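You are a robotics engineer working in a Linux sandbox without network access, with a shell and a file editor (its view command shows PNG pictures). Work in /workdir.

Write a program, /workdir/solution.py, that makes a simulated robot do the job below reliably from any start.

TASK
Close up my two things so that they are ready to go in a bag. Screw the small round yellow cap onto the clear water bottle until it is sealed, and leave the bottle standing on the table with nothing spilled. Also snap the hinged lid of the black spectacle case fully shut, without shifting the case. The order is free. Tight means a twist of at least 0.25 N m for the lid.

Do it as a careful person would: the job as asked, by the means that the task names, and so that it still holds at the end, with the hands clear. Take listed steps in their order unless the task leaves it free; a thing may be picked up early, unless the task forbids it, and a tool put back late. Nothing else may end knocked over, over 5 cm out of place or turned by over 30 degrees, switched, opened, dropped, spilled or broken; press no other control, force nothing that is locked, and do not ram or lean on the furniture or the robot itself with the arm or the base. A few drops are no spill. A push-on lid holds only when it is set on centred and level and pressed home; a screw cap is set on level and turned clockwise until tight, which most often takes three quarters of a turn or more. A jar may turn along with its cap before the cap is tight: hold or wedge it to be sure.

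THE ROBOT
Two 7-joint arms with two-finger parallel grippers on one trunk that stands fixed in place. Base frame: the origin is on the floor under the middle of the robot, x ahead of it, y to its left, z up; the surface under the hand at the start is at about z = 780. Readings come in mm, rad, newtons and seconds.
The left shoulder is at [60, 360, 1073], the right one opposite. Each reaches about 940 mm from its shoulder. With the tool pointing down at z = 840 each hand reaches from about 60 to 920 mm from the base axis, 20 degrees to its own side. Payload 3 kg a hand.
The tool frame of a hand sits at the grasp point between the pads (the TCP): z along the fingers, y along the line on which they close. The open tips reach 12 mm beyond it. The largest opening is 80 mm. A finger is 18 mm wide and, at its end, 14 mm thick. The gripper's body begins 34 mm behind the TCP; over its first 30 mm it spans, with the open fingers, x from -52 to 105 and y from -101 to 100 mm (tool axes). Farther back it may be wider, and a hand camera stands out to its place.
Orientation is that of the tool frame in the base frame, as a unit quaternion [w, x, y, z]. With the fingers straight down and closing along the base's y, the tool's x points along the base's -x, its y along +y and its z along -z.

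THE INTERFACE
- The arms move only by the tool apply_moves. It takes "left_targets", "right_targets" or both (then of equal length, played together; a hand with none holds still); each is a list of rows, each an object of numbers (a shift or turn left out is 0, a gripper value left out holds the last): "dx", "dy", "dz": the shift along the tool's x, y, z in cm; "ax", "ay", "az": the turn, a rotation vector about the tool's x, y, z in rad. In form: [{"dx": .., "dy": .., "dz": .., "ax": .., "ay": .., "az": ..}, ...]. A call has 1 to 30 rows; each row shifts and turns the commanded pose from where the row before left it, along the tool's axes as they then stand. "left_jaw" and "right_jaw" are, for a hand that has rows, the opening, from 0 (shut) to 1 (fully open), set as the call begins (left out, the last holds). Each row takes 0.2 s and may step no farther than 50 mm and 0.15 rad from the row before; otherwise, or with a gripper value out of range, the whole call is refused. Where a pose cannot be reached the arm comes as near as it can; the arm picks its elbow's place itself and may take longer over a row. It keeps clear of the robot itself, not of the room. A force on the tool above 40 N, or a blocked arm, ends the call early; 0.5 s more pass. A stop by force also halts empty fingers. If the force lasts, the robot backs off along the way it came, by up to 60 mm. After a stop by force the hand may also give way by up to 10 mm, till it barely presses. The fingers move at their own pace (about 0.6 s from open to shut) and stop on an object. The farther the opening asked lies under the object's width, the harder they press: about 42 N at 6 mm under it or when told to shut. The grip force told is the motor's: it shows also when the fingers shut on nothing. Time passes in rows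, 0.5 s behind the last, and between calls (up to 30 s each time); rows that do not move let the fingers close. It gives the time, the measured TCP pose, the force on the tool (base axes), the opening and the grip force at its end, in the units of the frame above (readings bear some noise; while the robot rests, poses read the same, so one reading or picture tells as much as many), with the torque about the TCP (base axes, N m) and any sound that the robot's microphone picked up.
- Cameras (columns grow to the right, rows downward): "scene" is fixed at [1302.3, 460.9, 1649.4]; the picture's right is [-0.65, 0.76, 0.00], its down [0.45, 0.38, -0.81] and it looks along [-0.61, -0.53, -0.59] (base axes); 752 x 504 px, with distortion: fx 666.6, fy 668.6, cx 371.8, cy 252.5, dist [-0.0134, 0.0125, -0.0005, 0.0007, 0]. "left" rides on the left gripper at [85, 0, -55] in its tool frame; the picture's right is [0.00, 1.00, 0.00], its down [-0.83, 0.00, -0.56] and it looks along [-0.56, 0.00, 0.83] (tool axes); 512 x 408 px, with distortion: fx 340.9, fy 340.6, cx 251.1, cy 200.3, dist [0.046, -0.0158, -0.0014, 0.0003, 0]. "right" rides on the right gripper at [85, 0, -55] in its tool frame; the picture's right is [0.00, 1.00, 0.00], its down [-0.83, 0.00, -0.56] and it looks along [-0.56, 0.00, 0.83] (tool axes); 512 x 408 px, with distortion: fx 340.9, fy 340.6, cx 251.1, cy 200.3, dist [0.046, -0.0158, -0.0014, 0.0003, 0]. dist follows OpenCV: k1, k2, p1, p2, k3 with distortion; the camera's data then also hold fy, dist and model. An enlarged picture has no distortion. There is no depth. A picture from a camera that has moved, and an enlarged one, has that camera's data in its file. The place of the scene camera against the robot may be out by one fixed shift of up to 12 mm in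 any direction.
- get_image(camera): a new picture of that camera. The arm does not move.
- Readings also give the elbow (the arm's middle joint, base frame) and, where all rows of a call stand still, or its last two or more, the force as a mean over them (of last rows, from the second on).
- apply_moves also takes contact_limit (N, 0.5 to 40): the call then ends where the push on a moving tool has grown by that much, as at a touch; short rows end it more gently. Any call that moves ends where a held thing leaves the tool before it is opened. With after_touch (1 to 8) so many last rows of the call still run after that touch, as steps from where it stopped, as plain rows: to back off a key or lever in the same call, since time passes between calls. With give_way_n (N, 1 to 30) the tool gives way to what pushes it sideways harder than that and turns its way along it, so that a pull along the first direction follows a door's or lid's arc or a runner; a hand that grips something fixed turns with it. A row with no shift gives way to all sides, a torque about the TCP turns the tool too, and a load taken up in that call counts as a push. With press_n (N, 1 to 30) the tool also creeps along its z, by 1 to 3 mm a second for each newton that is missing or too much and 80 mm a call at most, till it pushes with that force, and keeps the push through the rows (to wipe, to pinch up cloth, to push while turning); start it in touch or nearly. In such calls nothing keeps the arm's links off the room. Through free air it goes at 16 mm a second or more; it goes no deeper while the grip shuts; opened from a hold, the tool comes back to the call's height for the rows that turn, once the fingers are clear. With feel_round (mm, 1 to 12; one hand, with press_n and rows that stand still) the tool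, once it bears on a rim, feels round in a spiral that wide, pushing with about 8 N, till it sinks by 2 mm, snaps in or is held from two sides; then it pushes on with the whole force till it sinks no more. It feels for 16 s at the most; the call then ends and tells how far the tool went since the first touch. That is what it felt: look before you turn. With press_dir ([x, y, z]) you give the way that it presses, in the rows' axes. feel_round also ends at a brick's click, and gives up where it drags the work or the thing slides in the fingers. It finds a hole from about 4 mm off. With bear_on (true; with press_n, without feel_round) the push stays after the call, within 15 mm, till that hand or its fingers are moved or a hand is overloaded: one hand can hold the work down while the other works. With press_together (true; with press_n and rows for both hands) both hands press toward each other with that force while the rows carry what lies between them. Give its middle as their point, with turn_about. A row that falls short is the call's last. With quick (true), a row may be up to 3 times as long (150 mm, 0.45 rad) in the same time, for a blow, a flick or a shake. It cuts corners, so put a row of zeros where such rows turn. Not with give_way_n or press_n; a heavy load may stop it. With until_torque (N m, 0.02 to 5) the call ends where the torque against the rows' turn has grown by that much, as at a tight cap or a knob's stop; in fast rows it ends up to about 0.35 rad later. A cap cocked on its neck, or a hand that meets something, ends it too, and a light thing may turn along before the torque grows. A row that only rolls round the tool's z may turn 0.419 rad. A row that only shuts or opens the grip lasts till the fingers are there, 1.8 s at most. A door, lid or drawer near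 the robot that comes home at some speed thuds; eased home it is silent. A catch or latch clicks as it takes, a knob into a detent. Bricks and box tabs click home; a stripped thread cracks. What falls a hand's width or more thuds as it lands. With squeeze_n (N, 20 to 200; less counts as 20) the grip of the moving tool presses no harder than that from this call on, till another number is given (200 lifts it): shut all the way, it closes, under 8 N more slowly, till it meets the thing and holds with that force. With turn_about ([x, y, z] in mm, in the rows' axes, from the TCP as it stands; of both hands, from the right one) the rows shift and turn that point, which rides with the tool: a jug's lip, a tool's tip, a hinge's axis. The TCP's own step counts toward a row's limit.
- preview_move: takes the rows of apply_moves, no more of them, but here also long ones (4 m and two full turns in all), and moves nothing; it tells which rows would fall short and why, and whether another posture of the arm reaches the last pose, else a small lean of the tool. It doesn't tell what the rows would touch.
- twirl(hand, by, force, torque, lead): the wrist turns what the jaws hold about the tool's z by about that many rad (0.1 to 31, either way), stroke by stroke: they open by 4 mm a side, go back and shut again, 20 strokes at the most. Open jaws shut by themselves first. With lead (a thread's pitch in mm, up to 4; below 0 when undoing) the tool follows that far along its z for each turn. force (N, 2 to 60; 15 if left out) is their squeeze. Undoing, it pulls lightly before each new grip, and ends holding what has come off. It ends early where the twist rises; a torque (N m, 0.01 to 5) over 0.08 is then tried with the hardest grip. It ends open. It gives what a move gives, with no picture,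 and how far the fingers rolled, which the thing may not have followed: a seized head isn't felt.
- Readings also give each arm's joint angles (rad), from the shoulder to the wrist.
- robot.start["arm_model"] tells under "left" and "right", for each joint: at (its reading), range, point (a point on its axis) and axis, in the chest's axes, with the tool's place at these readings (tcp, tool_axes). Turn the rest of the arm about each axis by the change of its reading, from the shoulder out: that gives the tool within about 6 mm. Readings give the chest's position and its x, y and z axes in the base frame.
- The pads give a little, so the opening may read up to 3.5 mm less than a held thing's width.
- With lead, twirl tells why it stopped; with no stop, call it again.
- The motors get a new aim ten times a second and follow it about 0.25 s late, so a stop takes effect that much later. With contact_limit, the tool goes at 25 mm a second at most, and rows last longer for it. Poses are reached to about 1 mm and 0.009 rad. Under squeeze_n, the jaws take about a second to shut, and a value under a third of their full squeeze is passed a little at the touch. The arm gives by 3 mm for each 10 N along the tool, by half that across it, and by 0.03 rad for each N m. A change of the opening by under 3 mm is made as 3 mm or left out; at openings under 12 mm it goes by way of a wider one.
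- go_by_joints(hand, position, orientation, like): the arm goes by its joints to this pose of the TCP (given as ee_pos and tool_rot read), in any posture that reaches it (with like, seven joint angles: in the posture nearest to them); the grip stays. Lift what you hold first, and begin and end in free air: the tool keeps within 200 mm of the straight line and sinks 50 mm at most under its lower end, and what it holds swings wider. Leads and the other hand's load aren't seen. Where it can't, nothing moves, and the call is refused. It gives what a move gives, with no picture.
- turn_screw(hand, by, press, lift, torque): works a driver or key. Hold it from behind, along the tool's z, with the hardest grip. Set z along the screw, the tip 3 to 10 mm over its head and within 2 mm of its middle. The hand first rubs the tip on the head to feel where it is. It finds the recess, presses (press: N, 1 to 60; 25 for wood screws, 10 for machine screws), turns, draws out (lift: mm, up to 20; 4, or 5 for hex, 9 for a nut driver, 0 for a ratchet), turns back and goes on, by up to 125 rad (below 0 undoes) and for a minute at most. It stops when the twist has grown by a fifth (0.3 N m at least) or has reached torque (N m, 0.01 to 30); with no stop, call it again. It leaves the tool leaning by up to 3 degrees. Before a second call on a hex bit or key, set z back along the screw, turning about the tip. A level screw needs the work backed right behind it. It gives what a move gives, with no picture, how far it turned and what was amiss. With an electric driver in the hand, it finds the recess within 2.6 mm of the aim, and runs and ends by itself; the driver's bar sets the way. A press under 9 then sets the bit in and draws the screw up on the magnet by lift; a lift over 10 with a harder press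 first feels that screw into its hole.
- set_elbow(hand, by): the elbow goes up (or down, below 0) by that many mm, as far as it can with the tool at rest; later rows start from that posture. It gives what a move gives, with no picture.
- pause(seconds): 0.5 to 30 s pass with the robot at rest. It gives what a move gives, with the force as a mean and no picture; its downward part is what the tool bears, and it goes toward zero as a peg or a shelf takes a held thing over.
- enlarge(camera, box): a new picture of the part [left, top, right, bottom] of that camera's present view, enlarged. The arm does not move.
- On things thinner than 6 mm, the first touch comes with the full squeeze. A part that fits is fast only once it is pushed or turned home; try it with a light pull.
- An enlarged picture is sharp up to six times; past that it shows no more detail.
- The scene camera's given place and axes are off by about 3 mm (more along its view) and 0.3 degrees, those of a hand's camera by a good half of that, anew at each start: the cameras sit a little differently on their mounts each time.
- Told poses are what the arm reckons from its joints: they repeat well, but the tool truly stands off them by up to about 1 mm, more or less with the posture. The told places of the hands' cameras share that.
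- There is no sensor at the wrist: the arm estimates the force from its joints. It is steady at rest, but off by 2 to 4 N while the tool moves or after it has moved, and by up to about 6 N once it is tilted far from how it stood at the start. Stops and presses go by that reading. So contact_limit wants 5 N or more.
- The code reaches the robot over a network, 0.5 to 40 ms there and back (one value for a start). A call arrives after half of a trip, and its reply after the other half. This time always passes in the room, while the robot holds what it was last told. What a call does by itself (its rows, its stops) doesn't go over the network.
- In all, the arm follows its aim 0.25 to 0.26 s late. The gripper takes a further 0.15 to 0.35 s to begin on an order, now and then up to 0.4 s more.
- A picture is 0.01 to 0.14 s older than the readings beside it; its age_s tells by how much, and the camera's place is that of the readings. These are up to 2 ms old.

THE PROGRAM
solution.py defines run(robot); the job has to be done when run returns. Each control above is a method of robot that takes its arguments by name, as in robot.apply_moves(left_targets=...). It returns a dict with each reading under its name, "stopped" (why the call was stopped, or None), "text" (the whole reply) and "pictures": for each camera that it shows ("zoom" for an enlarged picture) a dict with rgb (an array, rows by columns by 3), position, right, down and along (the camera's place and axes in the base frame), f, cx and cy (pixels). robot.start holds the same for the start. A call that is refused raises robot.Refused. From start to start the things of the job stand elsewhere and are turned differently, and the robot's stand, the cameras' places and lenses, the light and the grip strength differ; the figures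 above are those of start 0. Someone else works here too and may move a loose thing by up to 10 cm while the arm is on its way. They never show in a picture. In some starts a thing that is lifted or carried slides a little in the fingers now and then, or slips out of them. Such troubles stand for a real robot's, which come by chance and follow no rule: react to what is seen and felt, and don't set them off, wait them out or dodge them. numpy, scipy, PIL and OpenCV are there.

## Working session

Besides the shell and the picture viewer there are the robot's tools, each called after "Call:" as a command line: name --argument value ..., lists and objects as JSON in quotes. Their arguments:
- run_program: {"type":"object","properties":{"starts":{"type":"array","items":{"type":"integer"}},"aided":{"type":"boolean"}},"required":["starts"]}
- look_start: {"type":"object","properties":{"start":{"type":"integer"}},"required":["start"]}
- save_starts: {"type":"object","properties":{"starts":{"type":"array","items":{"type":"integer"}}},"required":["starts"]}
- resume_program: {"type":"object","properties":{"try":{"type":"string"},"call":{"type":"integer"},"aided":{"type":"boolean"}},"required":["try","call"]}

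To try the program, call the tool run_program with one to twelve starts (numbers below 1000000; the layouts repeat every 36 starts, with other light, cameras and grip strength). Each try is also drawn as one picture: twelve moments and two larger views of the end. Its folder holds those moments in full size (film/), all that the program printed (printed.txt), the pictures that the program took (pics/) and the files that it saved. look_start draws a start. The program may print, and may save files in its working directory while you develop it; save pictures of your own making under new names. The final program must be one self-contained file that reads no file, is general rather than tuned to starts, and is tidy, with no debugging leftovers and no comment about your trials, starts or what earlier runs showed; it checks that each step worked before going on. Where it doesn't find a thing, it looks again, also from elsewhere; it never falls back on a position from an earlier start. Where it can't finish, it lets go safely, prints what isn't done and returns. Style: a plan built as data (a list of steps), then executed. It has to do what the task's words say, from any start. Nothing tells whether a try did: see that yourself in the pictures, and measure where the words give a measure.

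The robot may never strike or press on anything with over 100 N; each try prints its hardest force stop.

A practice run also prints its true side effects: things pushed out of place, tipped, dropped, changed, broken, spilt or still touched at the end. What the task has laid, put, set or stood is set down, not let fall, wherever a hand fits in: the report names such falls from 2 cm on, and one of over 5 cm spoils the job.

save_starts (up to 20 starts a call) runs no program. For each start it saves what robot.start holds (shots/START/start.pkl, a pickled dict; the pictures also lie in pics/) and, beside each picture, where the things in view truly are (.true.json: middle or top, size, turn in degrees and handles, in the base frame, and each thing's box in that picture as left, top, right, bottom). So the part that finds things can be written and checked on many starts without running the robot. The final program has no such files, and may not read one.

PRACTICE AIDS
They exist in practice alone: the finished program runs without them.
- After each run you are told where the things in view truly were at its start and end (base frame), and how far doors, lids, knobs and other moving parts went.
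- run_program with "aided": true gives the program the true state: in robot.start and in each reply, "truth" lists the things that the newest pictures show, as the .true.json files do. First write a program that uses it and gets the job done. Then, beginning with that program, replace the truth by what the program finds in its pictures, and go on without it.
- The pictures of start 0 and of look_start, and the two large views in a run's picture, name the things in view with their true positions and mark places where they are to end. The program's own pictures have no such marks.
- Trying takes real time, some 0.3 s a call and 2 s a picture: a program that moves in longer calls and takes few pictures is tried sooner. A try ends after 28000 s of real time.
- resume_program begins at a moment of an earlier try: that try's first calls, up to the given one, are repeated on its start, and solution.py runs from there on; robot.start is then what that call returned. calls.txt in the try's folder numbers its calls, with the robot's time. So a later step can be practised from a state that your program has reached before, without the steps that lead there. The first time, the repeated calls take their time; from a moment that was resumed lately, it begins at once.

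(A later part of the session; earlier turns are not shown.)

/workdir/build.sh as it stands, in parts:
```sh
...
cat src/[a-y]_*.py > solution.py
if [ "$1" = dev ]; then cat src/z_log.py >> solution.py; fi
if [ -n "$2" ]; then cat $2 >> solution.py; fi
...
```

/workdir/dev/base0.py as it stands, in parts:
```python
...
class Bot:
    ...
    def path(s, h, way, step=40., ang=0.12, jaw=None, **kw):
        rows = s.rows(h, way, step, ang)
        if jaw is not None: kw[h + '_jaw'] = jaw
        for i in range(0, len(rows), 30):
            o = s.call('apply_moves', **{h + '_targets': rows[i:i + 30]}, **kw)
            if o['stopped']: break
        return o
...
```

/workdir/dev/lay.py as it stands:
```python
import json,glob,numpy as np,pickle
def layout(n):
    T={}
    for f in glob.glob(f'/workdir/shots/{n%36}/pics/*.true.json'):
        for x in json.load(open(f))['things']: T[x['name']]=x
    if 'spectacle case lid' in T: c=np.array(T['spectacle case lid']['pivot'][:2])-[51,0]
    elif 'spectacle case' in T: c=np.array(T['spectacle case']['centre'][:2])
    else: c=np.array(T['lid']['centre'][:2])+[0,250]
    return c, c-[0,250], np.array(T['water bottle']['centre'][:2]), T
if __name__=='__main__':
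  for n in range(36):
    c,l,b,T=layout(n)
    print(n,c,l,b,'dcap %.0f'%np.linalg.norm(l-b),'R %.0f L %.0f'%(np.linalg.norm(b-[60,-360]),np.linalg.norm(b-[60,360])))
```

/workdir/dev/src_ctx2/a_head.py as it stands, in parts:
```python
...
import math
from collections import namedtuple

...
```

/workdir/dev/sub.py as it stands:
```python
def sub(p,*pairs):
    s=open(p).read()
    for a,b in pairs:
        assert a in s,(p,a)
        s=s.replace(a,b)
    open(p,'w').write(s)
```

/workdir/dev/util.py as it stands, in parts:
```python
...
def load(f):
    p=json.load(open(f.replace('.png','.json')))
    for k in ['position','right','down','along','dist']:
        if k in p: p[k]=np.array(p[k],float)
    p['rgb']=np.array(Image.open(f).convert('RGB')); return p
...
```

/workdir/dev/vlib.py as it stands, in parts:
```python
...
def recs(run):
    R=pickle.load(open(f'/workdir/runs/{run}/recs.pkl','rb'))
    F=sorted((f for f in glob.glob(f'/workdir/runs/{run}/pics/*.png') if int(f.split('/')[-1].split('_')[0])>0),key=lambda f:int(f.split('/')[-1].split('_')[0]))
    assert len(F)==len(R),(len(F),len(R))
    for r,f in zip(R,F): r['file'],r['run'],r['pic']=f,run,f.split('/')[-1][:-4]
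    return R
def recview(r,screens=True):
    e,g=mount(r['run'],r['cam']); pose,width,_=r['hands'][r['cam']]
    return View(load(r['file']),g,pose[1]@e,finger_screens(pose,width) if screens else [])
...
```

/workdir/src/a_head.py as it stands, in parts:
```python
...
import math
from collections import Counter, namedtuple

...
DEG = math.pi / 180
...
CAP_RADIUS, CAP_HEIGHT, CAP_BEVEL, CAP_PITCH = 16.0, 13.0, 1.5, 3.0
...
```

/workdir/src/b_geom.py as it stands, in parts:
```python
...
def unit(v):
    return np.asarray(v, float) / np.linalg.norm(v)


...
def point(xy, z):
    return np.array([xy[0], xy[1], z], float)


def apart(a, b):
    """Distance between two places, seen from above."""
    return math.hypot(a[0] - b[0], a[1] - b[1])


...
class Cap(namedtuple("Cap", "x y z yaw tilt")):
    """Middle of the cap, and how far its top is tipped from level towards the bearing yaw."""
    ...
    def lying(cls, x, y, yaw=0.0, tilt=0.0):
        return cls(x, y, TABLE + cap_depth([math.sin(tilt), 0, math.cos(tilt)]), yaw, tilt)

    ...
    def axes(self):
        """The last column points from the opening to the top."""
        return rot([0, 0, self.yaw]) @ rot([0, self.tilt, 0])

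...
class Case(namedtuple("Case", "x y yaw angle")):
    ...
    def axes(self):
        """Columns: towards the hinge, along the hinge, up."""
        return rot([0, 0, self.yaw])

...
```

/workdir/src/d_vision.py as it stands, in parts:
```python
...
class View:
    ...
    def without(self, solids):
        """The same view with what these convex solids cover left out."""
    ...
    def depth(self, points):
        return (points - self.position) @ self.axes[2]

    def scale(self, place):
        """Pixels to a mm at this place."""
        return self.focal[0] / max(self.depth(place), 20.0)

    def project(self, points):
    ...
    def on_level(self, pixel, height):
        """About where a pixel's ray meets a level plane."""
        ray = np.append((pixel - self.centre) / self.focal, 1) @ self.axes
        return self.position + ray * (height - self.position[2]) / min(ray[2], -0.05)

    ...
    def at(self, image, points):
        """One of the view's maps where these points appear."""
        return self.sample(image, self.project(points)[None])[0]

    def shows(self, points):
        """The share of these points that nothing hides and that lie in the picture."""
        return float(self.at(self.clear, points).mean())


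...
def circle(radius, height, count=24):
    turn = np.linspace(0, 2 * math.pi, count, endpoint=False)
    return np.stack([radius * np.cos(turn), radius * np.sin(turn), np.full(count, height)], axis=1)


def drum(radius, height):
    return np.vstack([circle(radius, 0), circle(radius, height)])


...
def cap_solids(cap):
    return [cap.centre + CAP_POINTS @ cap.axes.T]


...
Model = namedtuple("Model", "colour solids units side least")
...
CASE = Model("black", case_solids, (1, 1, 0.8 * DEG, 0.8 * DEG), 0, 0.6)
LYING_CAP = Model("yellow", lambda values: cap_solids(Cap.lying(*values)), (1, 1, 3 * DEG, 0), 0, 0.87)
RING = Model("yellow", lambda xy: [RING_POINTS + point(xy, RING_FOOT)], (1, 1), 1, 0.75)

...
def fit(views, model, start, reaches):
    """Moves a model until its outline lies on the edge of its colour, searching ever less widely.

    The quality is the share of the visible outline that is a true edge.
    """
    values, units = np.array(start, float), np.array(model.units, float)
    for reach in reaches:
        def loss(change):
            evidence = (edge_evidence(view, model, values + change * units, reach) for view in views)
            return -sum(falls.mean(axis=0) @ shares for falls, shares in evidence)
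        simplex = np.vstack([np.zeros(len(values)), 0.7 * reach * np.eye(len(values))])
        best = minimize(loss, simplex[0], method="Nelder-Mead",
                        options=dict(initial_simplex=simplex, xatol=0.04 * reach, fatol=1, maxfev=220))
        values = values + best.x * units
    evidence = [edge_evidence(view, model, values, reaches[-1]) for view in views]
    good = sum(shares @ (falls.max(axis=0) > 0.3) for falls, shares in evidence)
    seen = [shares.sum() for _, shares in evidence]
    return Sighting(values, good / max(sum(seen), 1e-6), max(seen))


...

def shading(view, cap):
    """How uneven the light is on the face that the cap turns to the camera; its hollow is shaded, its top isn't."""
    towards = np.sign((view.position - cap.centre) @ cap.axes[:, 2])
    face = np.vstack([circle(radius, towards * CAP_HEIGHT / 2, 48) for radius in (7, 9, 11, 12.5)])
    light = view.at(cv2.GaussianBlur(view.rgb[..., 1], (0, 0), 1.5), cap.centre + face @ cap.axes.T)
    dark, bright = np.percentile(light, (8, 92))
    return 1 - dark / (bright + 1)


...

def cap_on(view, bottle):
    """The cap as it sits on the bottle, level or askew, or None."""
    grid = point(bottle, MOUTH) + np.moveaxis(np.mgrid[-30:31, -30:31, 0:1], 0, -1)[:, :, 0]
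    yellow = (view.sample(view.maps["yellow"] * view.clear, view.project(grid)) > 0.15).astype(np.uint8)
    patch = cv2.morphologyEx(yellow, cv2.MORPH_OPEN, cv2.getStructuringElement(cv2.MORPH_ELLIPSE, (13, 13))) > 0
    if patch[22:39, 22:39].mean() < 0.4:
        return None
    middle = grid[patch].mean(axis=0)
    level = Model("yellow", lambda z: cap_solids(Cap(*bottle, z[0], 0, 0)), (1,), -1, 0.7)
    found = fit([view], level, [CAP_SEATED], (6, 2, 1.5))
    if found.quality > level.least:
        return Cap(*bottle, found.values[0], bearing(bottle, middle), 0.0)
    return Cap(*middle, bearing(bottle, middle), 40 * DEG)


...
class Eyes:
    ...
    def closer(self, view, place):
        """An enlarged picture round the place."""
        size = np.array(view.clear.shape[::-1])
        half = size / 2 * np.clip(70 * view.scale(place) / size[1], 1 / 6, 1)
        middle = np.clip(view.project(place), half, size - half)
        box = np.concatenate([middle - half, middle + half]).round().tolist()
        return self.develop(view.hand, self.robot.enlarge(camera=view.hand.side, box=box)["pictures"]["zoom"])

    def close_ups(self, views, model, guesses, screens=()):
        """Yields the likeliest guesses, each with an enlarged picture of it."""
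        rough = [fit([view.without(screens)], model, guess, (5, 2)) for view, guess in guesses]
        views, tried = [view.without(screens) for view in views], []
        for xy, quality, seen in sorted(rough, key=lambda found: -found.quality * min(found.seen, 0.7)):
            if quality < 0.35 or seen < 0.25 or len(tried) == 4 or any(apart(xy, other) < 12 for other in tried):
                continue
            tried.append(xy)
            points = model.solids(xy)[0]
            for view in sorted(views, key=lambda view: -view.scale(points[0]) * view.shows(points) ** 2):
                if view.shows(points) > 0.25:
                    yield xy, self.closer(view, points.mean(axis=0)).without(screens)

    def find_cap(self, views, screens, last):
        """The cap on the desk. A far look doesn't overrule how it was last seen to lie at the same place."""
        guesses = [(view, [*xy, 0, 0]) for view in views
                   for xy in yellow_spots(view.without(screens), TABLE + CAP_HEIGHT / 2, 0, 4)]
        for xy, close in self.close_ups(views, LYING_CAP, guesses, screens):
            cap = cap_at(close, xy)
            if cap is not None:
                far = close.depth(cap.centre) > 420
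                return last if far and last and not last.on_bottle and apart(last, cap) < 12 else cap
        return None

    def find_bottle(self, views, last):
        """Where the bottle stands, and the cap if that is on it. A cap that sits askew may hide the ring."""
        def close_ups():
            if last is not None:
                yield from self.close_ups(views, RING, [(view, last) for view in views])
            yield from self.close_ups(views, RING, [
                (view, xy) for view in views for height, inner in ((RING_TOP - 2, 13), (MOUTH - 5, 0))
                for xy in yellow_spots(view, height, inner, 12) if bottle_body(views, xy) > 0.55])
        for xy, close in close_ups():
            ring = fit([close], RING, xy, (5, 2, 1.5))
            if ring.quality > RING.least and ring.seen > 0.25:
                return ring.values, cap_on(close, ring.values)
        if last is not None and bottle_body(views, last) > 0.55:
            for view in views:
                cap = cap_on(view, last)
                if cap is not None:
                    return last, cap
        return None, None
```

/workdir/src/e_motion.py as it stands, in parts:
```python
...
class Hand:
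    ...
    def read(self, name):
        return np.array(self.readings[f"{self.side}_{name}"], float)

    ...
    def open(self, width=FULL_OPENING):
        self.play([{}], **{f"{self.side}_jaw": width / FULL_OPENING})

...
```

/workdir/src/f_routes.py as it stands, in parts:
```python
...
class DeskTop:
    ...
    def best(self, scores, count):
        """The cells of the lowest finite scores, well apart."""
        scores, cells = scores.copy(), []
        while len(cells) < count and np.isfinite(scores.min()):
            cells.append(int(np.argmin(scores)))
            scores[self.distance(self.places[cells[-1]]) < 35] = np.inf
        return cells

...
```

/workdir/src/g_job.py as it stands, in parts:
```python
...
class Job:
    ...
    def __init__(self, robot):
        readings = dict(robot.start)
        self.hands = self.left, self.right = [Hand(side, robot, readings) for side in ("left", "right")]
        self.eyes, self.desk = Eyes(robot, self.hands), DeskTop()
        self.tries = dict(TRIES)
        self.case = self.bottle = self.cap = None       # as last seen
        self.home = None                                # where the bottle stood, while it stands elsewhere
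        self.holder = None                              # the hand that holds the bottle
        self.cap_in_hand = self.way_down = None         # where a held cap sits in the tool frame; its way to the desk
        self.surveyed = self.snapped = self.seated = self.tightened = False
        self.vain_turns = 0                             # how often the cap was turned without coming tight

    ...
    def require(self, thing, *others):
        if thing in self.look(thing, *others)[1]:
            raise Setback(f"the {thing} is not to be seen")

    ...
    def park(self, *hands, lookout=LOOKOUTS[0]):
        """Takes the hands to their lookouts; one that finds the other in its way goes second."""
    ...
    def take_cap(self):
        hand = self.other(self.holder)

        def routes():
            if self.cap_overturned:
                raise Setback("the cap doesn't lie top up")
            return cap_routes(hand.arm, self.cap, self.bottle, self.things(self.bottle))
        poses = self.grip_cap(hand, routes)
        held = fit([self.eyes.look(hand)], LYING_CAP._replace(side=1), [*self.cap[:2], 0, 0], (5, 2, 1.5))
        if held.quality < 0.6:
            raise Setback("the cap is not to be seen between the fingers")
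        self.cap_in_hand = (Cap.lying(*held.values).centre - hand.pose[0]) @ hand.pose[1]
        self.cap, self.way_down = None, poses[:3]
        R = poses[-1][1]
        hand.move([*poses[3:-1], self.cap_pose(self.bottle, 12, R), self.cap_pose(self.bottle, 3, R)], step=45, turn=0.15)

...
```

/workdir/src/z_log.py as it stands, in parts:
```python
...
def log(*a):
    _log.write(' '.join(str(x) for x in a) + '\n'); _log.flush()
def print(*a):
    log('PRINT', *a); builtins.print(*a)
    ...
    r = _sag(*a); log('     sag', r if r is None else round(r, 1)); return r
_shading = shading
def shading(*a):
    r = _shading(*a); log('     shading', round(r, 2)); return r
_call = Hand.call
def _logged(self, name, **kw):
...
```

View /tmp/m.png

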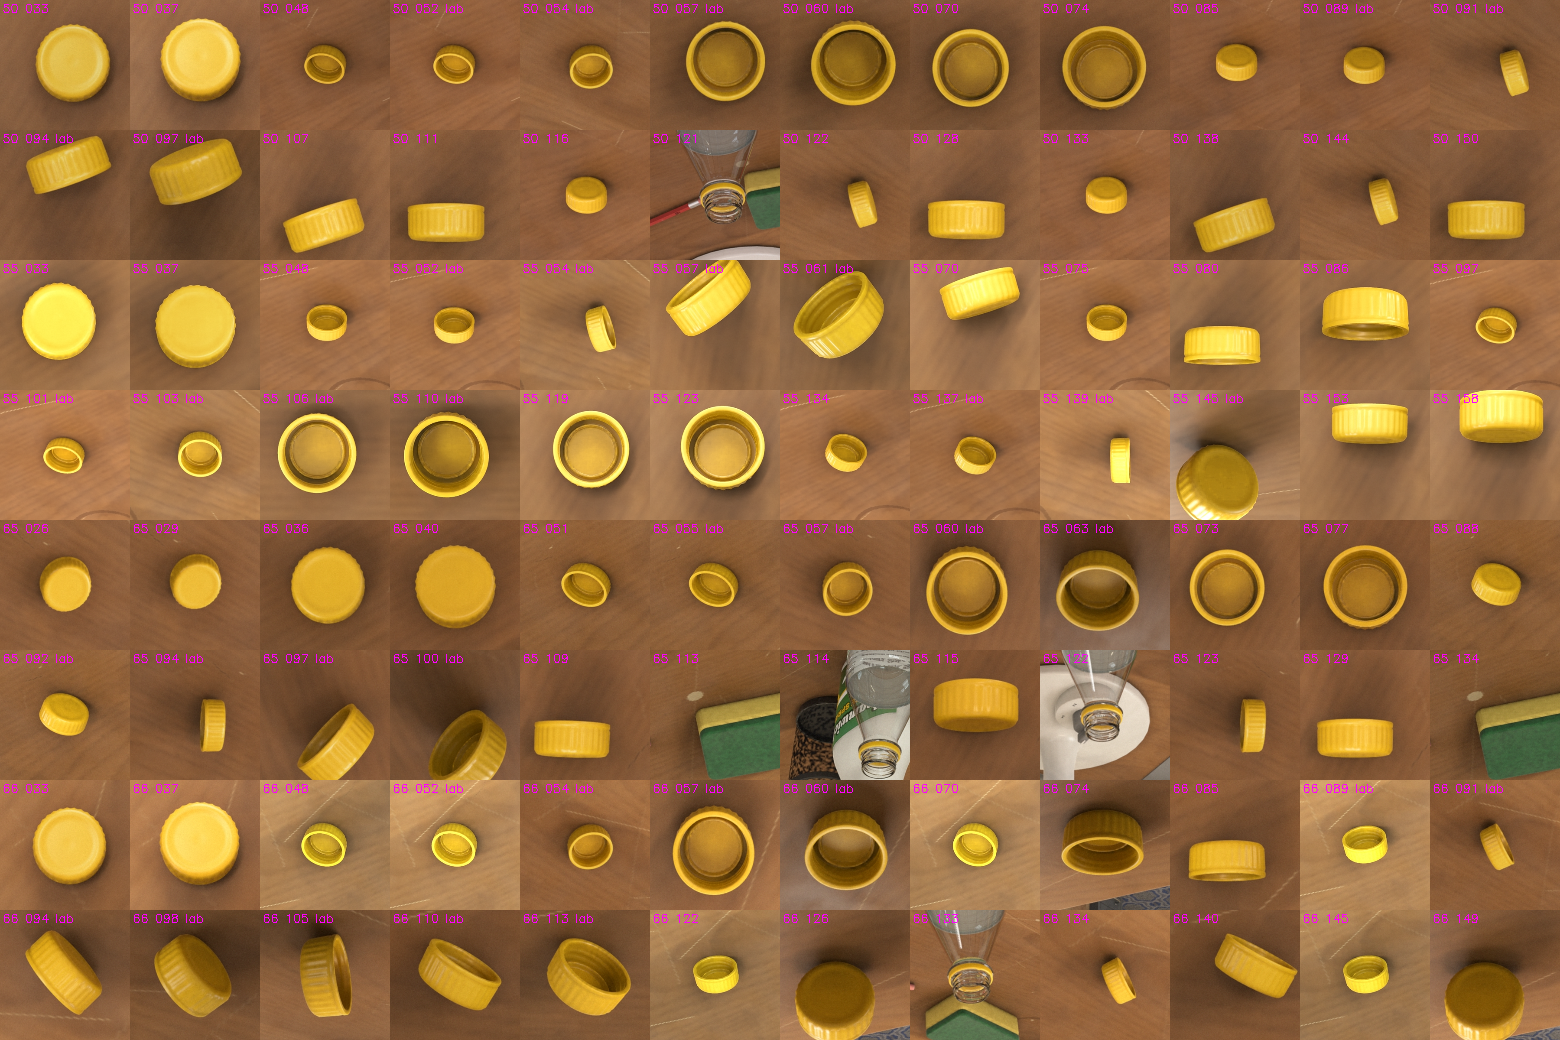

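```bash
cd /workdir; head -c 600 runs/036_start50/calls.txt; cat > /tmp/lab.py <<'E'
exec(open('/workdir/dev/vlib.py').read())
import re
out=[]
for s in map(int,sys.argv[1:]):
    run=f'036_start{s}'; R=recs(run)
    cuts=[int(re.match(r'\s*(\d+)',l).group(1)) for l in open(f'/workdir/runs/{run}/calls.txt') if 'contact_limit' in l]
    print(s,cuts)
    for seg in range(len(cuts)+1):
        Z=[r for r in R if r['name']=='enlarge' and np.searchsorted(cuts,r['n'])==seg]
        labs=[r for r in Z if r['step'].startswith('lab')]
        if not labs: continue
        xy=list(map(float,labs[0]['step'].split()[4:6]))
        V=[]
        for r in Z:
            v=recview(r); px=v.project(point(xy,790))
            if not(60<px[0]<450 and 50<px[1]<360): continue
            if (v.maps['yellow']>0.5).sum()<0.3*32*13*v.scale(point(xy,790))**2: continue
            if any(np.linalg.norm(v.position-w.position)<3 for _,w in V): continue
            V.append((r,v))
        lies=[(0,0)]+[(y*DEG,math.pi/2) for y in range(0,180,45)]
        def cen(v,lie):
            m=(v.maps['yellow']>0.3).astype(np.uint8); n,l,st,c=cv2.connectedComponentsWithStats(m); k=1+np.argmax(st[1:,4])
            return v.on_level(c[k],Cap.lying(0,0,*lie).z)[:2]
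        F=[[fit([v],LYING_CAP,[*cen(v,lie),*lie],(5,2,1.5)) for lie in lies] for _,v in V]
        flat=np.mean([f[0].quality for f in F]); best=[max(f[1:],key=lambda x:x.quality) for f in F]; side=np.mean([b.quality for b in best])
        if flat>side: vals=[f[0].values for f in F]
        else:
            a=np.angle(np.sum([np.exp(2j*b.values[2])*b.quality**8 for b in best]))/2
            vals=[fit([v],LYING_CAP._replace(units=(1,1,0,0)),[*cen(v,(a,math.pi/2)),a,math.pi/2],(5,2,1.5)).values for _,v in V]
        caps=[Cap.lying(*x) for x in vals]
        cos=[unit(v.position-c.centre)@c.axes[:,2] for (_,v),c in zip(V,caps)]
        sh=[shading(v,c) for (_,v),c in zip(V,caps)]
        vote=sum(np.sign(c)*(0.25-x)*c*c for c,x in zip(cos,sh))
        if vote<0: caps=[c._replace(yaw=c.yaw+math.pi,tilt=math.pi-c.tilt) for c in caps]; cos=[-c for c in cos]
        print(' seg',seg,'n',len(V),'flat %.2f side %.2f'%(flat,side),np.array(caps[0])/[1,1,1,DEG,DEG],' '.join('%.2f:%.2f'%x for x in sorted(zip(cos,sh))))
        out+= [(r,tuple(c),seg) for (r,_),c in zip(V,caps)]
pickle.dump(out,open(f'/workdir/dev/caplab_{sys.argv[1]}.pkl','wb'))
E
export OMP_NUM_THREADS=1; python3 /tmp/lab.py 39 40 50 51 > /tmp/o1 2>&1 & python3 /tmp/lab.py 55 62 65 66 > /tmp/o2 2>&1; wait; cat /tmp/o1 /tmp/o2
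```

```text
1 1.7 s go_by_joints
2 3.6 s go_by_joints
3 3.6 s get_image
4 3.6 s get_image
5 3.9 s enlarge
6 5.2 s enlarge
7 6.5 s apply_moves
8 6.5 s get_image
9 6.5 s enlarge
10 6.5 s get_image
11 6.6 s enlarge
12 9.8 s go_by_joints
13 9.8 s get_image
14 9.8 s enlarge
15 11.6 s apply_moves
16 11.6 s get_image
17 11.6 s enlarge
18 13.2 s apply_moves
19 16.4 s go_by_joints
20 16.4 s get_image
21 16.4 s get_image
22 16.7 s enlarge
23 16.9 s get_image
24 17.0 s enlarge
25 20.1 s apply_moves
26 26.2 s go_by_joints
27 26.2 s get_image
28 26.2 s get_image
29 26.6 s enlarge
30 29.1 s apply_moves
31 29.1 s get_im39 []
 seg 0 n 14 flat 0.77 side 0.75 [ 556.9 -152.3  786.5  184.2  180. ] -1.00:0.07 -0.99:0.50 -0.99:0.66 -0.98:0.62 -0.97:0.06 -0.97:0.54 -0.97:0.06 -0.96:0.52 -0.96:0.58 -0.91:0.03 -0.82:0.52 -0.81:0.11 -0.74:0.04 -0.51:0.47
40 []
 seg 0 n 9 flat 1.00 side 0.56 [ 737.6 -217.5  786.5    6.8    0. ] 0.52:0.06 0.64:0.03 0.82:0.48 0.82:0.03 0.97:0.37 0.97:0.06 0.97:0.36 1.00:0.08 1.00:0.42
50 []
 seg 0 n 14 flat 0.81 side 0.66 [688.8 -97.2 786.5 175.3 180. ] -1.00:0.07 -1.00:0.64 -1.00:0.08 -1.00:0.47 -1.00:0.68 -1.00:0.64 -0.99:0.49 -0.99:0.06 -0.98:0.59 -0.98:0.09 -0.97:0.35 -0.96:0.43 -0.82:0.03 -0.72:0.03
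51 []
 seg 0 n 9 flat 1.00 side 0.58 [ 687.5 -150.2  786.5    5.7    0. ] 0.50:0.51 0.70:0.03 0.82:0.05 0.84:0.03 0.96:0.44 0.97:0.08 0.97:0.07 0.99:0.52 1.00:0.06
55 []
 seg 0 n 19 flat 0.72 side 0.77 [ 681.9 -167.8  796.   -45.4   90. ] -0.71:0.37 -0.48:0.38 -0.45:0.34 -0.26:0.05 -0.25:0.43 -0.20:0.01 -0.17:0.36 -0.17:0.38 -0.10:0.27 -0.09:0.05 0.08:0.37 0.09:0.62 0.12:0.33 0.12:0.58 0.12:0.41 0.22:0.43 0.25:0.32 0.26:0.45 0.88:0.22
62 []
 seg 0 n 16 flat 0.71 side 0.78 [ 656.8 -107.8  796.   -37.9   90. ] -0.65:0.41 -0.51:0.33 -0.25:0.06 -0.24:0.44 -0.21:0.08 -0.15:0.36 -0.15:0.30 -0.08:0.28 -0.08:0.06 -0.06:0.39 0.00:0.31 0.01:0.25 0.19:0.18 0.21:0.19 0.46:0.14 0.49:0.14
65 []
 seg 0 n 9 flat 0.95 side 0.64 [ 539.6 -117.5  786.5   -2.     0. ] 0.74:0.64 0.76:0.04 0.80:0.56 0.82:0.05 0.90:0.04 0.97:0.06 0.97:0.04 1.00:0.07 1.00:0.48
66 []
 seg 0 n 14 flat 0.83 side 0.72 [599.3 -50.7 786.5 174.7 180. ] -1.00:0.06 -1.00:0.07 -0.99:0.63 -0.99:0.08 -0.97:0.07 -0.97:0.51 -0.84:0.03 -0.80:0.51 -0.80:0.68 -0.79:0.54 -0.78:0.01 -0.50:0.53 -0.49:0.59 -0.48:0.10
```

```bash
cd /workdir; python3 - <<'E'
s=open('/tmp/lab.py').read()
a=s.index("    cuts=[int(");b=s.index("    print(s,cuts)")
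s=s[:a]+"""    cuts=[]
    for i,r in enumerate(R):
        if r['step'].startswith('lab') and not R[i-1]['step'].startswith('lab'):
            cuts.append([q['n'] for q in R[:i] if q['name']=='get_image' and q['cam']=='left'][-1]-0.5)
    cuts=cuts[1:]
"""+s[b:]
open('/tmp/lab.py','w').write(s)
E
export OMP_NUM_THREADS=1; python3 /tmp/lab.py 39 40 50 51 > /tmp/o1 2>&1 & python3 /tmp/lab.py 55 62 65 66 > /tmp/o2 2>&1; wait; cat /tmp/o1 /tmp/o2
```

```text
39 [39.5, 83.5]
 seg 0 n 6 flat 1.00 side 0.59 [ 556.9 -152.3  786.5    4.2    0. ] 0.74:0.04 0.81:0.11 0.91:0.03 0.97:0.06 0.97:0.06 1.00:0.07
 seg 1 n 9 flat 0.47 side 1.00 [ 557.5 -149.8  796.   -29.3   90. ] -0.53:0.38 -0.29:0.38 -0.24:0.42 -0.14:0.40 -0.12:0.30 -0.10:0.32 0.22:0.18 0.51:0.12 0.53:0.14
 seg 2 n 4 flat 1.00 side 0.67 [ 555.  -146.   786.5  186.3  180. ] -0.99:0.50 -0.96:0.52 -0.91:0.42 -0.74:0.36
40 [38.5, 69.5, 115.5]
 seg 0 n 5 flat 1.00 side 0.59 [ 737.6 -217.5  786.5    6.8    0. ] 0.52:0.06 0.64:0.03 0.82:0.03 0.97:0.06 1.00:0.08
 seg 1 n 6 flat 1.00 side 0.63 [ 745.4 -246.2  786.5  197.9  180. ] -1.00:0.42 -0.97:0.36 -0.97:0.37 -0.82:0.48 -0.82:0.38 -0.63:0.45
 seg 2 n 10 flat 0.41 side 1.00 [ 724.3 -286.7  796.   116.8   90. ] 0.06:0.24 0.07:0.19 0.09:0.21 0.12:0.19 0.15:0.17 0.17:0.21 0.19:0.26 0.26:0.28 0.28:0.19 0.79:0.15
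 seg 3 n 4 flat 1.00 side 0.68 [ 724.9 -288.9  786.5    7.7    0. ] 0.62:0.03 0.82:0.04 0.84:0.04 0.97:0.07
50 [39.5, 70.5]
 seg 0 n 6 flat 1.00 side 0.57 [688.8 -97.2 786.5  -4.7   0. ] 0.72:0.03 0.82:0.03 0.98:0.09 0.99:0.06 1.00:0.08 1.00:0.07
 seg 1 n 6 flat 1.00 side 0.61 [679.6 -78.2 786.5 184.1 180. ] -1.00:0.47 -0.99:0.49 -0.97:0.35 -0.96:0.43 -0.81:0.42 -0.74:0.38
 seg 2 n 6 flat 0.46 side 1.00 [ 666.9 -114.7  796.   138.4   90. ] 0.05:0.20 0.08:0.21 0.09:0.21 0.13:0.24 0.21:0.20 0.68:0.19
51 [39.5, 70.5, 100.5, 145.5]
 seg 0 n 6 flat 1.00 side 0.63 [ 687.5 -150.2  786.5    5.7    0. ] 0.70:0.03 0.82:0.05 0.84:0.03 0.97:0.08 0.97:0.07 1.00:0.06
 seg 1 n 5 flat 1.00 side 0.66 [ 719.9 -162.   786.5  180.6  180. ] -0.99:0.52 -0.96:0.44 -0.82:0.41 -0.68:0.40 -0.50:0.51
 seg 2 n 6 flat 1.00 side 0.61 [ 747.9 -194.4  786.5  191.5  180. ] -1.00:0.50 -0.97:0.52 -0.97:0.33 -0.81:0.41 -0.65:0.42 -0.50:0.55
 seg 3 n 10 flat 0.41 side 1.00 [ 754.2 -187.9  796.   268.    90. ] -0.59:0.35 -0.19:0.39 -0.08:0.25 0.03:0.21 0.07:0.20 0.08:0.25 0.12:0.18 0.21:0.25 0.24:0.23 0.28:0.14
 seg 4 n 4 flat 1.00 side 0.71 [ 741.9 -196.4  786.5   -1.1    0. ] 0.66:0.01 0.82:0.02 0.82:0.05 0.97:0.08
55 [39.5, 80.5, 111.5]
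 seg 0 n 6 flat 1.00 side 0.62 [ 687.1 -164.1  786.5   -9.6    0. ] 0.69:0.03 0.81:0.05 0.84:0.01 0.97:0.01 0.97:0.05 1.00:0.06
 seg 1 n 7 flat 0.49 side 1.00 [ 695.  -158.5  796.   -42.5   90. ] -0.71:0.34 -0.43:0.32 -0.25:0.43 -0.20:0.40 -0.17:0.35 -0.10:0.23 0.12:0.32
 seg 2 n 6 flat 1.00 side 0.62 [ 699.3 -171.9  786.5  192.9  180. ] -0.99:0.54 -0.99:0.51 -0.97:0.56 -0.97:0.50 -0.84:0.39 -0.68:0.39
 seg 3 n 6 flat 0.50 side 1.00 [ 694.1 -167.5  796.   -54.8   90. ] -0.73:0.27 -0.09:0.51 0.10:0.52 0.13:0.48 0.26:0.28 0.84:0.13
62 [39.5, 86.5]
 seg 0 n 6 flat 1.00 side 0.61 [ 657.4 -100.1  786.5   -2.6    0. ] 0.73:0.03 0.82:0.05 0.84:0.03 0.97:0.07 0.97:0.06 1.00:0.08
 seg 1 n 10 flat 0.46 side 1.00 [ 659.9 -102.6  796.   -36.1   90. ] -0.65:0.37 -0.24:0.44 -0.16:0.39 -0.08:0.29 0.00:0.25 0.01:0.27 0.19:0.17 0.20:0.18 0.45:0.13 0.48:0.14
 seg 2 n 4 flat 1.00 side 0.66 [ 664.2 -103.3  786.5  188.1  180. ] -1.00:0.45 -0.99:0.36 -0.83:0.38 -0.73:0.34
65 [41.5, 72.5]
 seg 0 n 6 flat 1.00 side 0.61 [ 539.6 -117.5  786.5   -2.     0. ] 0.76:0.04 0.82:0.05 0.90:0.04 0.97:0.06 0.97:0.04 1.00:0.07
 seg 1 n 6 flat 1.00 side 0.64 [ 557.1 -140.3  786.5  183.7  180. ] -1.00:0.48 -0.97:0.33 -0.97:0.53 -0.90:0.44 -0.80:0.56 -0.74:0.36
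 seg 2 n 7 flat 0.50 side 1.00 [ 556.1 -146.2  796.   118.5   90. ] -0.47:0.39 -0.20:0.25 -0.10:0.17 0.07:0.21 0.10:0.21 0.24:0.26 0.68:0.17
66 [39.5, 70.5]
 seg 0 n 6 flat 1.00 side 0.55 [599.3 -50.7 786.5  -5.3   0. ] 0.78:0.01 0.84:0.03 0.97:0.07 0.99:0.08 1.00:0.07 1.00:0.06
 seg 1 n 5 flat 1.00 side 0.71 [623.6 -30.  786.5 186.5 180. ] -0.97:0.51 -0.82:0.45 -0.79:0.54 -0.79:0.35 -0.49:0.59
 seg 2 n 10 flat 0.48 side 1.00 [625.1 -32.5 796.  -27.8  90. ] -0.56:0.35 -0.53:0.53 -0.26:0.60 -0.23:0.42 -0.14:0.40 -0.12:0.32 -0.10:0.31 0.18:0.24 0.42:0.16 0.88:0.13
```

```bash
cd /workdir; cat > /tmp/f.py <<'E'
exec(open('/workdir/dev/vlib.py').read())
D=pickle.load(open('/workdir/dev/caplab_39.pkl','rb'))+pickle.load(open('/workdir/dev/caplab_55.pkl','rb'))
rows=[]
for r,c,seg in D:
    v=recview(r); c=Cap(*c); cos=unit(v.position-c.centre)@c.axes[:,2]
    if abs(cos)<0.3: continue
    t=np.sign(cos)
    sc=v.scale(c.centre)
    L=np.log(cv2.GaussianBlur(v.rgb[...,1]+v.rgb[...,0],(0,0),max(0.6,0.25*sc))+10)
    rad=np.arange(0,14.6,0.5)
    P=np.array([v.at(L,c.centre+circle(x,t*6.5,36)@c.axes.T) for x in rad])
    # radial second difference
    d1=np.abs(P[4:]-P[:-4])   # 2mm steps
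    f1=np.percentile(d1[12:].max(axis=0),50)
    f2=np.percentile(d1[12:24].max(axis=0),50)
    f3=np.percentile(P[-1]-P[22],70)
    f4=np.mean(np.abs(P[-2]-P[22]))
    # plane-removed residual
    pts=np.array([circle(x,0,36)[:,:2] for x in rad[:27]]).reshape(-1,2); w=np.repeat(rad[:27],36)+1
    A=np.column_stack([np.ones(len(pts)),pts]); y=P[:27].ravel(); co=np.linalg.lstsq(A*w[:,None]**.5,y*w**.5,rcond=None)[0]
    f5=np.sqrt(np.average((y-A@co)**2,weights=w))
    rows.append((cos,c.tilt,v.depth(c.centre),shading(v,c),f1,f2,f3,f4,f5))
X=np.array(rows); np.set_printoptions(precision=3)
for name,m in (('closed flat',(X[:,0]>0)&(X[:,1]<.1)),('closed side',(X[:,0]>0)&(X[:,1]>.1)),('open flat',(X[:,0]<0)&(X[:,1]>3)),('open side',(X[:,0]<0)&(X[:,1]<3))):
    print(name,m.sum()); print('  min',X[m,3:].min(0)); print('  max',X[m,3:].max(0))
E
OMP_NUM_THREADS=1 python3 /tmp/f.py
```

```text
closed flat 55
  min [ 0.006  0.022  0.002 -0.127  0.012  0.001]
  max [0.113 0.171 0.112 0.019 0.1   0.025]
closed side 10
  min [0.116 0.148 0.073 0.174 0.112 0.022]
  max [0.187 0.346 0.153 0.427 0.229 0.05 ]
open flat 48
  min [0.333 0.256 0.2   0.149 0.157 0.123]
  max [0.591 0.833 0.599 0.932 0.579 0.235]
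open side 9
  min [0.272 0.16  0.106 0.039 0.106 0.076]
  max [0.529 0.219 0.163 0.34  0.198 0.123]
```

```bash
cd /workdir; cat > /tmp/f.py <<'E'
exec(open('/workdir/dev/vlib.py').read())
D=pickle.load(open('/workdir/dev/caplab_39.pkl','rb'))+pickle.load(open('/workdir/dev/caplab_55.pkl','rb'))
rows=[]
for r,c,seg in D:
    v=recview(r); c=Cap(*c); cos=unit(v.position-c.centre)@c.axes[:,2]
    if abs(cos)<0.2: continue
    t=np.sign(cos); F=[]
    for sig in (1.0,2.0):
      L=np.log(cv2.GaussianBlur(v.rgb[...,1],(0,0),sig)+10)
      for rmax in (10.5,11.5,12.5):
        g=np.mgrid[-13:13.1:.5,-13:13.1:.5].reshape(2,-1).T; g=g[np.hypot(*g.T)<rmax]
        y=v.at(L,c.centre+np.column_stack([g,np.full(len(g),t*6.5)])@c.axes.T)
        for deg in (1,2):
            A=np.column_stack([np.ones(len(g)),g]+([g**2,g[:,0]*g[:,1]] if deg==2 else []))
            F.append(np.std(y-A@np.linalg.lstsq(A,y,rcond=None)[0]))
    rows.append((cos,c.tilt,v.depth(c.centre),*F))
X=np.array(rows); np.set_printoptions(precision=3)
for lim in (0.2,0.4):
  g=np.abs(X[:,0])>lim
  for name,m in (('closed flat',(X[:,0]>0)&(X[:,1]<.1)),('closed side',(X[:,0]>0)&(X[:,1]>.1))): print(lim,name,(m&g).sum(),'max',X[m&g,3:].max(0))
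  for name,m in (('open flat  ',(X[:,0]<0)&(X[:,1]>3)),('open side  ',(X[:,0]<0)&(X[:,1]<3))): print(lim,name,(m&g).sum(),'min',X[m&g,3:].min(0))
E
OMP_NUM_THREADS=1 python3 /tmp/f.py
```

```text
0.2 closed flat 55 max [0.017 0.017 0.03  0.029 0.031 0.03  0.017 0.017 0.028 0.028 0.029 0.028]
0.2 closed side 20 max [0.035 0.027 0.05  0.035 0.068 0.059 0.036 0.026 0.051 0.033 0.066 0.051]
0.2 open flat   48 min [0.061 0.031 0.098 0.056 0.116 0.077 0.061 0.027 0.093 0.047 0.111 0.07 ]
0.2 open side   15 min [0.054 0.042 0.067 0.044 0.072 0.045 0.046 0.031 0.06  0.035 0.066 0.037]
0.4 closed flat 55 max [0.017 0.017 0.03  0.029 0.031 0.03  0.017 0.017 0.028 0.028 0.029 0.028]
0.4 closed side 10 max [0.028 0.02  0.03  0.026 0.039 0.037 0.023 0.017 0.027 0.024 0.034 0.032]
0.4 open flat   48 min [0.061 0.031 0.098 0.056 0.116 0.077 0.061 0.027 0.093 0.047 0.111 0.07 ]
0.4 open side   9 min [0.059 0.042 0.067 0.044 0.072 0.045 0.053 0.031 0.06  0.035 0.066 0.037]
```

```bash
cd /workdir; cat dev/sub.py; python3 - <<'E'
import sys; sys.path.insert(0,'/workdir/dev')
from sub import sub
s=open('src/d_vision.py').read()
a=s.index('def shading(view, cap):'); b=s.index('def cap_on(view, bottle):')
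s=s[:a]+'''def yellow_middle(view, place):
    """The middle of the yellow patch about this place, on its level."""
    for _ in range(3):
        grid = place + disc(28, 2.0, 0)
        place = np.average(grid, axis=0, weights=view.at(view.maps["yellow"] * view.clear, grid) + 1e-6)
    return place[:2]


def facing(view, cap):
    """1 if the cap's top looks straight at the camera, -1 if its opening does."""
    return unit(view.position - cap.centre) @ cap.axes[:, 2]


def looks_hollow(view, cap):
    """Whether the face that the cap turns to the camera is unevenly lit, as its inside is and its top isn't."""
    face = disc(11.5, 0.5, math.copysign(CAP_HEIGHT / 2, facing(view, cap)))
    light = np.log(view.at(cv2.GaussianBlur(view.rgb[..., 1], (0, 0), 1.0), cap.centre + face @ cap.axes.T) + 10)
    return np.std(light - face @ np.linalg.lstsq(face, light, rcond=None)[0]) > 0.045


def cap_at(views, xy, last):
    """The cap as it lies near this place, or None. It may take two views to tell whether it is flat or on its side."""
    def fits(model, *lie):
        starts = [yellow_middle(view, Cap.lying(*xy, *lie).centre) for view in views]
        found = [fit([view], model, [*start, *lie], (5, 2, 1.5)) for view, start in zip(views, starts)]
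        return [(view, each) for view, each in zip(views, found) if each.seen > 0.25]
    found = fits(STILL_CAP, last.yaw, last.tilt) if last and not last.on_bottle and apart(last, xy) < 20 else []
    known = bool(found) and all(each.quality > STILL_CAP.least for _, each in found)
    if not known:
        choices = [fits(STILL_CAP, 0.0, 0.0)] + [fits(ROLLING_CAP, yaw * DEG, math.pi / 2) for yaw in range(0, 180, 45)]
        found = max(choices, key=lambda found: sum(each.quality - 0.02 * each.values[3] for _, each in found))
    caps = [(view, Cap.lying(*each.values)) for view, each in found if each.quality > STILL_CAP.least]
    if not caps:
        return None
    caps_by_face = sorted(caps, key=lambda pair: abs(facing(*pair)))
    cap = caps[0][1]._replace(yaw=caps_by_face[0][1].yaw)
    view, faced = caps_by_face[-1]
    if (not known or abs(facing(view, faced)) > 0.4) and looks_hollow(view, faced) == (facing(view, cap) > 0):
        return cap._replace(yaw=cap.yaw + math.pi, tilt=math.pi - cap.tilt)
    return cap


'''+s[b:]
open('src/d_vision.py','w').write(s)
sub('src/d_vision.py',
('''def drum(radius, height):''','''def disc(radius, cell, height):
    x, y = np.mgrid[-radius:radius + cell:cell, -radius:radius + cell:cell].reshape(2, -1)
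    return np.column_stack([x, y, np.full(len(x), height)])[np.hypot(x, y) <= radius]


def drum(radius, height):'''),
('''LYING_CAP = Model("yellow", lambda values: cap_solids(Cap.lying(*values)), (1, 1, 3 * DEG, 0), 0, 0.87)
''','''STILL_CAP = Model("yellow", lambda values: cap_solids(Cap.lying(*values)), (1, 1, 0, 0), 0, 0.87)
ROLLING_CAP = STILL_CAP._replace(units=(1, 1, 3 * DEG, 0))
'''),
('''        """Yields the likeliest guesses, each with an enlarged picture of it."""''','''        """Yields the likeliest guesses, each with its enlarged pictures; these are taken as they are asked for."""'''),
('''            for view in sorted(views, key=lambda view: -view.scale(points[0]) * view.shows(points) ** 2):
                if view.shows(points) > 0.25:
                    yield xy, self.closer(view, points.mean(axis=0)).without(screens)
''','''            ranked = sorted(views, key=lambda view: -view.scale(points[0]) * view.shows(points) ** 2)
            yield xy, (self.closer(view, points.mean(axis=0)).without(screens) for view in ranked if view.shows(points) > 0.25)
'''),
('''        """The cap on the desk. A far look doesn't overrule how it was last seen to lie at the same place."""
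''','''        """The cap on the desk, or None."""
'''),
('''        for xy, close in self.close_ups(views, LYING_CAP, guesses, screens):
            cap = cap_at(close, xy)
            if cap is not None:
                far = close.depth(cap.centre) > 420
                return last if far and last and not last.on_bottle and apart(last, cap) < 12 else cap
        return None
''','''        caps = (cap_at(list(close), xy, last) for xy, close in self.close_ups(views, STILL_CAP, guesses, screens))
        return next(filter(None, caps), None)
'''),
('''        for xy, close in close_ups():
            ring = fit([close], RING, xy, (5, 2, 1.5))
            if ring.quality > RING.least and ring.seen > 0.25:
                return ring.values, cap_on(close, ring.values)
''','''        for xy, close in close_ups():
            for view in close:
                ring = fit([view], RING, xy, (5, 2, 1.5))
                if ring.quality > RING.least and ring.seen > 0.25:
                    return ring.values, cap_on(view, ring.values)
'''),
('''        simplex = np.vstack([np.zeros(len(values)), 0.7 * reach * np.eye(len(values))])''','''        simplex = np.vstack([np.zeros(len(steps)), 0.7 * reach * np.eye(len(steps))])'''),
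('''    values, units = np.array(start, float), np.array(model.units, float)
''','''    values, steps = np.array(start, float), np.diag(model.units)[np.nonzero(model.units)]
'''),
('values + change * units','values + change @ steps'),
('values + best.x * units','values + best.x @ steps'),
)
sub('src/g_job.py',('LYING_CAP._replace(side=1)','STILL_CAP._replace(side=1)'),
('''            self.cap = None
            self.require("cap")
            self.park(hand)
''','''            self.cap = None
            self.park(hand)
            self.require("cap")
'''))
sub('src/z_log.py',('''_shading = shading
def shading(*a):
    r = _shading(*a); log('     shading', round(r, 2)); return r
''',''))
sub('src/a_head.py',('from collections import Counter, namedtuple','from collections import namedtuple'))
E
cat > /tmp/f.py <<'E'
exec(open('/workdir/dev/vlib.py').read())
import itertools
D=pickle.load(open(f'/workdir/dev/caplab_{sys.argv[1]}.pkl','rb'))
for key,G in itertools.groupby(D,lambda d:(d[0]['run'],d[2])):
    G=[(r,Cap(*c),recview(r)) for r,c,_ in G]; true=G[0][1]
    far=[g for g in G if g[2].depth(true.centre)>420]; near=[g for g in G if g not in far]
    pair=[next(g for g in far if g[0]['cam']==c)[2] for c in ('right','left') if any(g[0]['cam']==c for g in far)]
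    def ang(c): return 'None' if c is None else '%.0f/%.0f'%(math.degrees(math.acos(min(1,c.axes[:,2]@true.axes[:,2]))),apart(c,true))
    xy=pair[0].on_level(pair[0].project(true.centre),786.5)[:2]
    t=time.time(); c=cap_at(pair,xy,None); t=time.time()-t
    print(key,int(true.tilt/DEG),len(pair),ang(c),'%.1fs'%t,'| track',*[ang(cap_at([g[2]],g[2].on_level(g[2].project(true.centre),786.5)[:2],c)) for g in near],'| fresh',*[ang(cap_at([g[2]],true[:2],None)) for g in near])
E
export OMP_NUM_THREADS=1; python3 /tmp/f.py 39 > /tmp/o1 2>&1 & python3 /tmp/f.py 55 > /tmp/o2 2>&1; wait; cat /tmp/o1 /tmp/o2
```

```text
def sub(p,*pairs):
    s=open(p).read()
    for a,b in pairs:
        assert a in s,(p,a)
        s=s.replace(a,b)
    open(p,'w').write(s)
('036_start39', 0) 0 2 0/0 0.2s | track 0/1 0/1 0/3 0/2 | fresh 0/1 0/1 0/3 0/2
('036_start39', 1) 90 2 1/5 0.2s | track 0/2 1/4 1/3 1/4 1/3 1/3 1/3 | fresh 1/2 1/4 0/3 0/4 1/3 0/3 0/3
('036_start39', 2) 180 2 0/3 0.2s | track 0/2 0/1 | fresh 0/2 0/1
('036_start40', 0) 0 2 0/0 0.2s | track 0/2 0/2 0/2 | fresh 0/2 0/2 0/2
('036_start40', 1) 180 2 0/5 0.2s | track 0/6 0/6 0/6 0/5 | fresh 0/6 0/5 0/5 0/5
('036_start40', 2) 90 2 1/5 0.2s | track 1/6 1/6 1/6 1/6 1/6 1/6 1/6 1/6 | fresh 0/6 0/6 0/6 0/5 0/6 1/5 0/6 180/6
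('036_start40', 3) 0 2 0/4 0.2s | track 0/4 0/4 | fresh 0/4 0/4
('036_start50', 0) 0 2 0/0 0.2s | track 0/4 0/2 0/3 0/3 | fresh 0/4 0/2 0/3 0/3
('036_start50', 1) 180 2 0/8 0.2s | track 0/6 0/6 0/5 0/5 | fresh 0/6 0/5 0/5 0/5
('036_start50', 2) 90 2 0/7 0.2s | track 0/6 0/5 0/5 0/5 | fresh 0/6 1/5 0/5 0/5
('036_start51', 0) 0 2 0/0 0.2s | track 0/2 0/2 0/1 0/2 | fresh 0/2 0/2 0/1 0/2
('036_start51', 1) 180 2 0/3 0.2s | track 0/3 0/4 0/3 | fresh 0/4 0/4 0/4
('036_start51', 2) 180 2 0/1 0.2s | track 0/0 0/0 0/1 0/0 | fresh 0/0 0/1 0/1 0/0
('036_start51', 3) 90 2 1/5 0.2s | track 1/4 1/4 1/4 1/4 1/4 1/5 1/5 1/5 | fresh 0/4 1/3 0/4 0/4 0/4 0/4 0/4 0/4
('036_start51', 4) 0 2 0/4 0.2s | track 0/3 0/3 | fresh 0/3 0/3
('036_start55', 0) 0 2 0/0 0.2s | track 0/2 0/3 0/3 0/3 | fresh 0/2 0/3 0/3 0/3
('036_start55', 1) 90 2 1/1 0.2s | track 1/4 1/3 1/3 1/3 1/3 | fresh 0/4 0/3 1/3 0/3 0/3
('036_start55', 2) 180 2 0/4 0.2s | track 0/4 0/4 0/4 0/4 | fresh 0/4 0/4 0/4 0/4
('036_start55', 3) 90 2 6/1 0.2s | track 6/3 6/3 6/3 6/3 | fresh 130/4 6/3 6/3 6/3
('036_start62', 0) 0 2 0/0 0.2s | track 0/4 0/3 0/5 0/5 | fresh 0/4 0/3 0/5 0/6
('036_start62', 1) 90 2 1/3 0.2s | track 1/3 1/4 1/4 1/5 1/4 1/5 1/6 1/5 | fresh 0/3 0/4 0/4 1/5 0/4 0/6 0/6 0/6
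('036_start62', 2) 180 2 0/6 0.2s | track 0/8 0/7 | fresh 0/8 0/7
('036_start65', 0) 0 2 0/0 0.2s | track 0/2 0/2 0/2 0/2 | fresh 0/2 0/2 0/2 0/2
('036_start65', 1) 180 2 0/4 0.2s | track 0/5 0/5 0/5 0/5 | fresh 0/5 0/6 0/5 0/5
('036_start65', 2) 90 2 0/3 0.2s | track 0/4 0/5 0/5 0/5 0/4 | fresh 0/4 1/5 0/5 0/5 0/4
('036_start66', 0) 0 2 0/0 0.2s | track 0/1 0/1 0/1 0/1 | fresh 0/1 0/1 0/1 0/1
('036_start66', 1) 180 2 0/3 0.2s | track 0/3 0/3 0/4 | fresh 0/3 0/4 0/5
('036_start66', 2) 90 2 2/1 0.2s | track 2/0 2/1 2/0 2/0 2/1 2/0 2/0 2/1 | fresh 2/0 2/1 2/0 3/0 2/0 2/0 20/1 2/1
```

```bash
cd /workdir; ./build.sh dev; cat build.sh dev/t_room.py dev/jlib.py
```

```text
#!/bin/bash
# build.sh [dev] [extra.py]
cd /workdir
cat src/[a-y]_*.py > solution.py
if [ "$1" = dev ]; then cat src/z_log.py >> solution.py; fi
if [ -n "$2" ]; then cat $2 >> solution.py; fi
python -m py_compile solution.py
exec(open('/workdir/dev/jlib.py').read())
def one(n):
    j=fakejob(n); t=time.process_time(); out=[]
    def carry(hand,path):
        p=plan(hand.arm,carry_routes(hand.arm,path,NECK_GRIP),j.case.shapes(),ENOUGH)
        out.append('carry %s %s->%s %dmm tilt %.0f'%(hand.side[0],path[0].round(),path[-1].round(),apart(path[0],path[-1]),math.acos(min(1,-p.route.poses[0][1][2,2]))/DEG)); j.bottle=path[-1]
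    j.carry=carry
    try:
        j.make_room(); t=time.process_time()-t; h=j.best_hold(j.bottle,ENOUGH); ch=j.case_hand(j.bottle,ENOUGH); o=j.other(h.hand).arm
        c=plan(o,cap_routes(o,j.cap,j.bottle,j.things(j.bottle)),bottle_shapes(j.bottle),ENOUGH)
        out.append('hold %s %.0f cost %.1f | case %s | cap %s tilt %.0f'%(h.hand.side[0],bearing([0,0],h.R[:,2])/DEG,h.cost,ch.side[0],j.cap.centre[:2].round(),math.acos(min(1,-c.route.poses[0][1][2,2]))/DEG))
    except (Setback,AttributeError) as e: out.append(repr(e))
    return ' '.join([str(n),*out,'%.1fs'%t])
import multiprocessing as mp
with mp.Pool(mp.cpu_count()) as P:
    for s in P.imap(one,range(36)): print(s,flush=True)
exec(open('/workdir/dev/vlib.py').read())
for f in ['e_motion','f_routes','g_job']: exec(open(f'/workdir/src/{f}.py').read())
class Fake:
    def __init__(s,n): s.start=pickle.load(open(f'/workdir/shots/{n}/start.pkl','rb'))
def fakejob(n):
    j=Job(Fake(n)); c,cap,b,T=layout(n)
    j.case=Case(c[0],c[1],0,100*DEG); j.cap=Cap.lying(*cap[:2]); j.bottle=b
    for h in j.hands: h.readings[h.side+'_joint angles']=[0.23, -0.57, -0.02, 2.08, 0.04, 1.46, -0.3]
    g=j.desk.grid; j.desk.bare[:]=(g[...,0]>max(c[0]-150,480))&~((g[...,0]>c[0]+135)&(g[...,1]<-200))
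    j.desk.covered=~j.desk.bare; j.desk.free(b,32)
    return j
```

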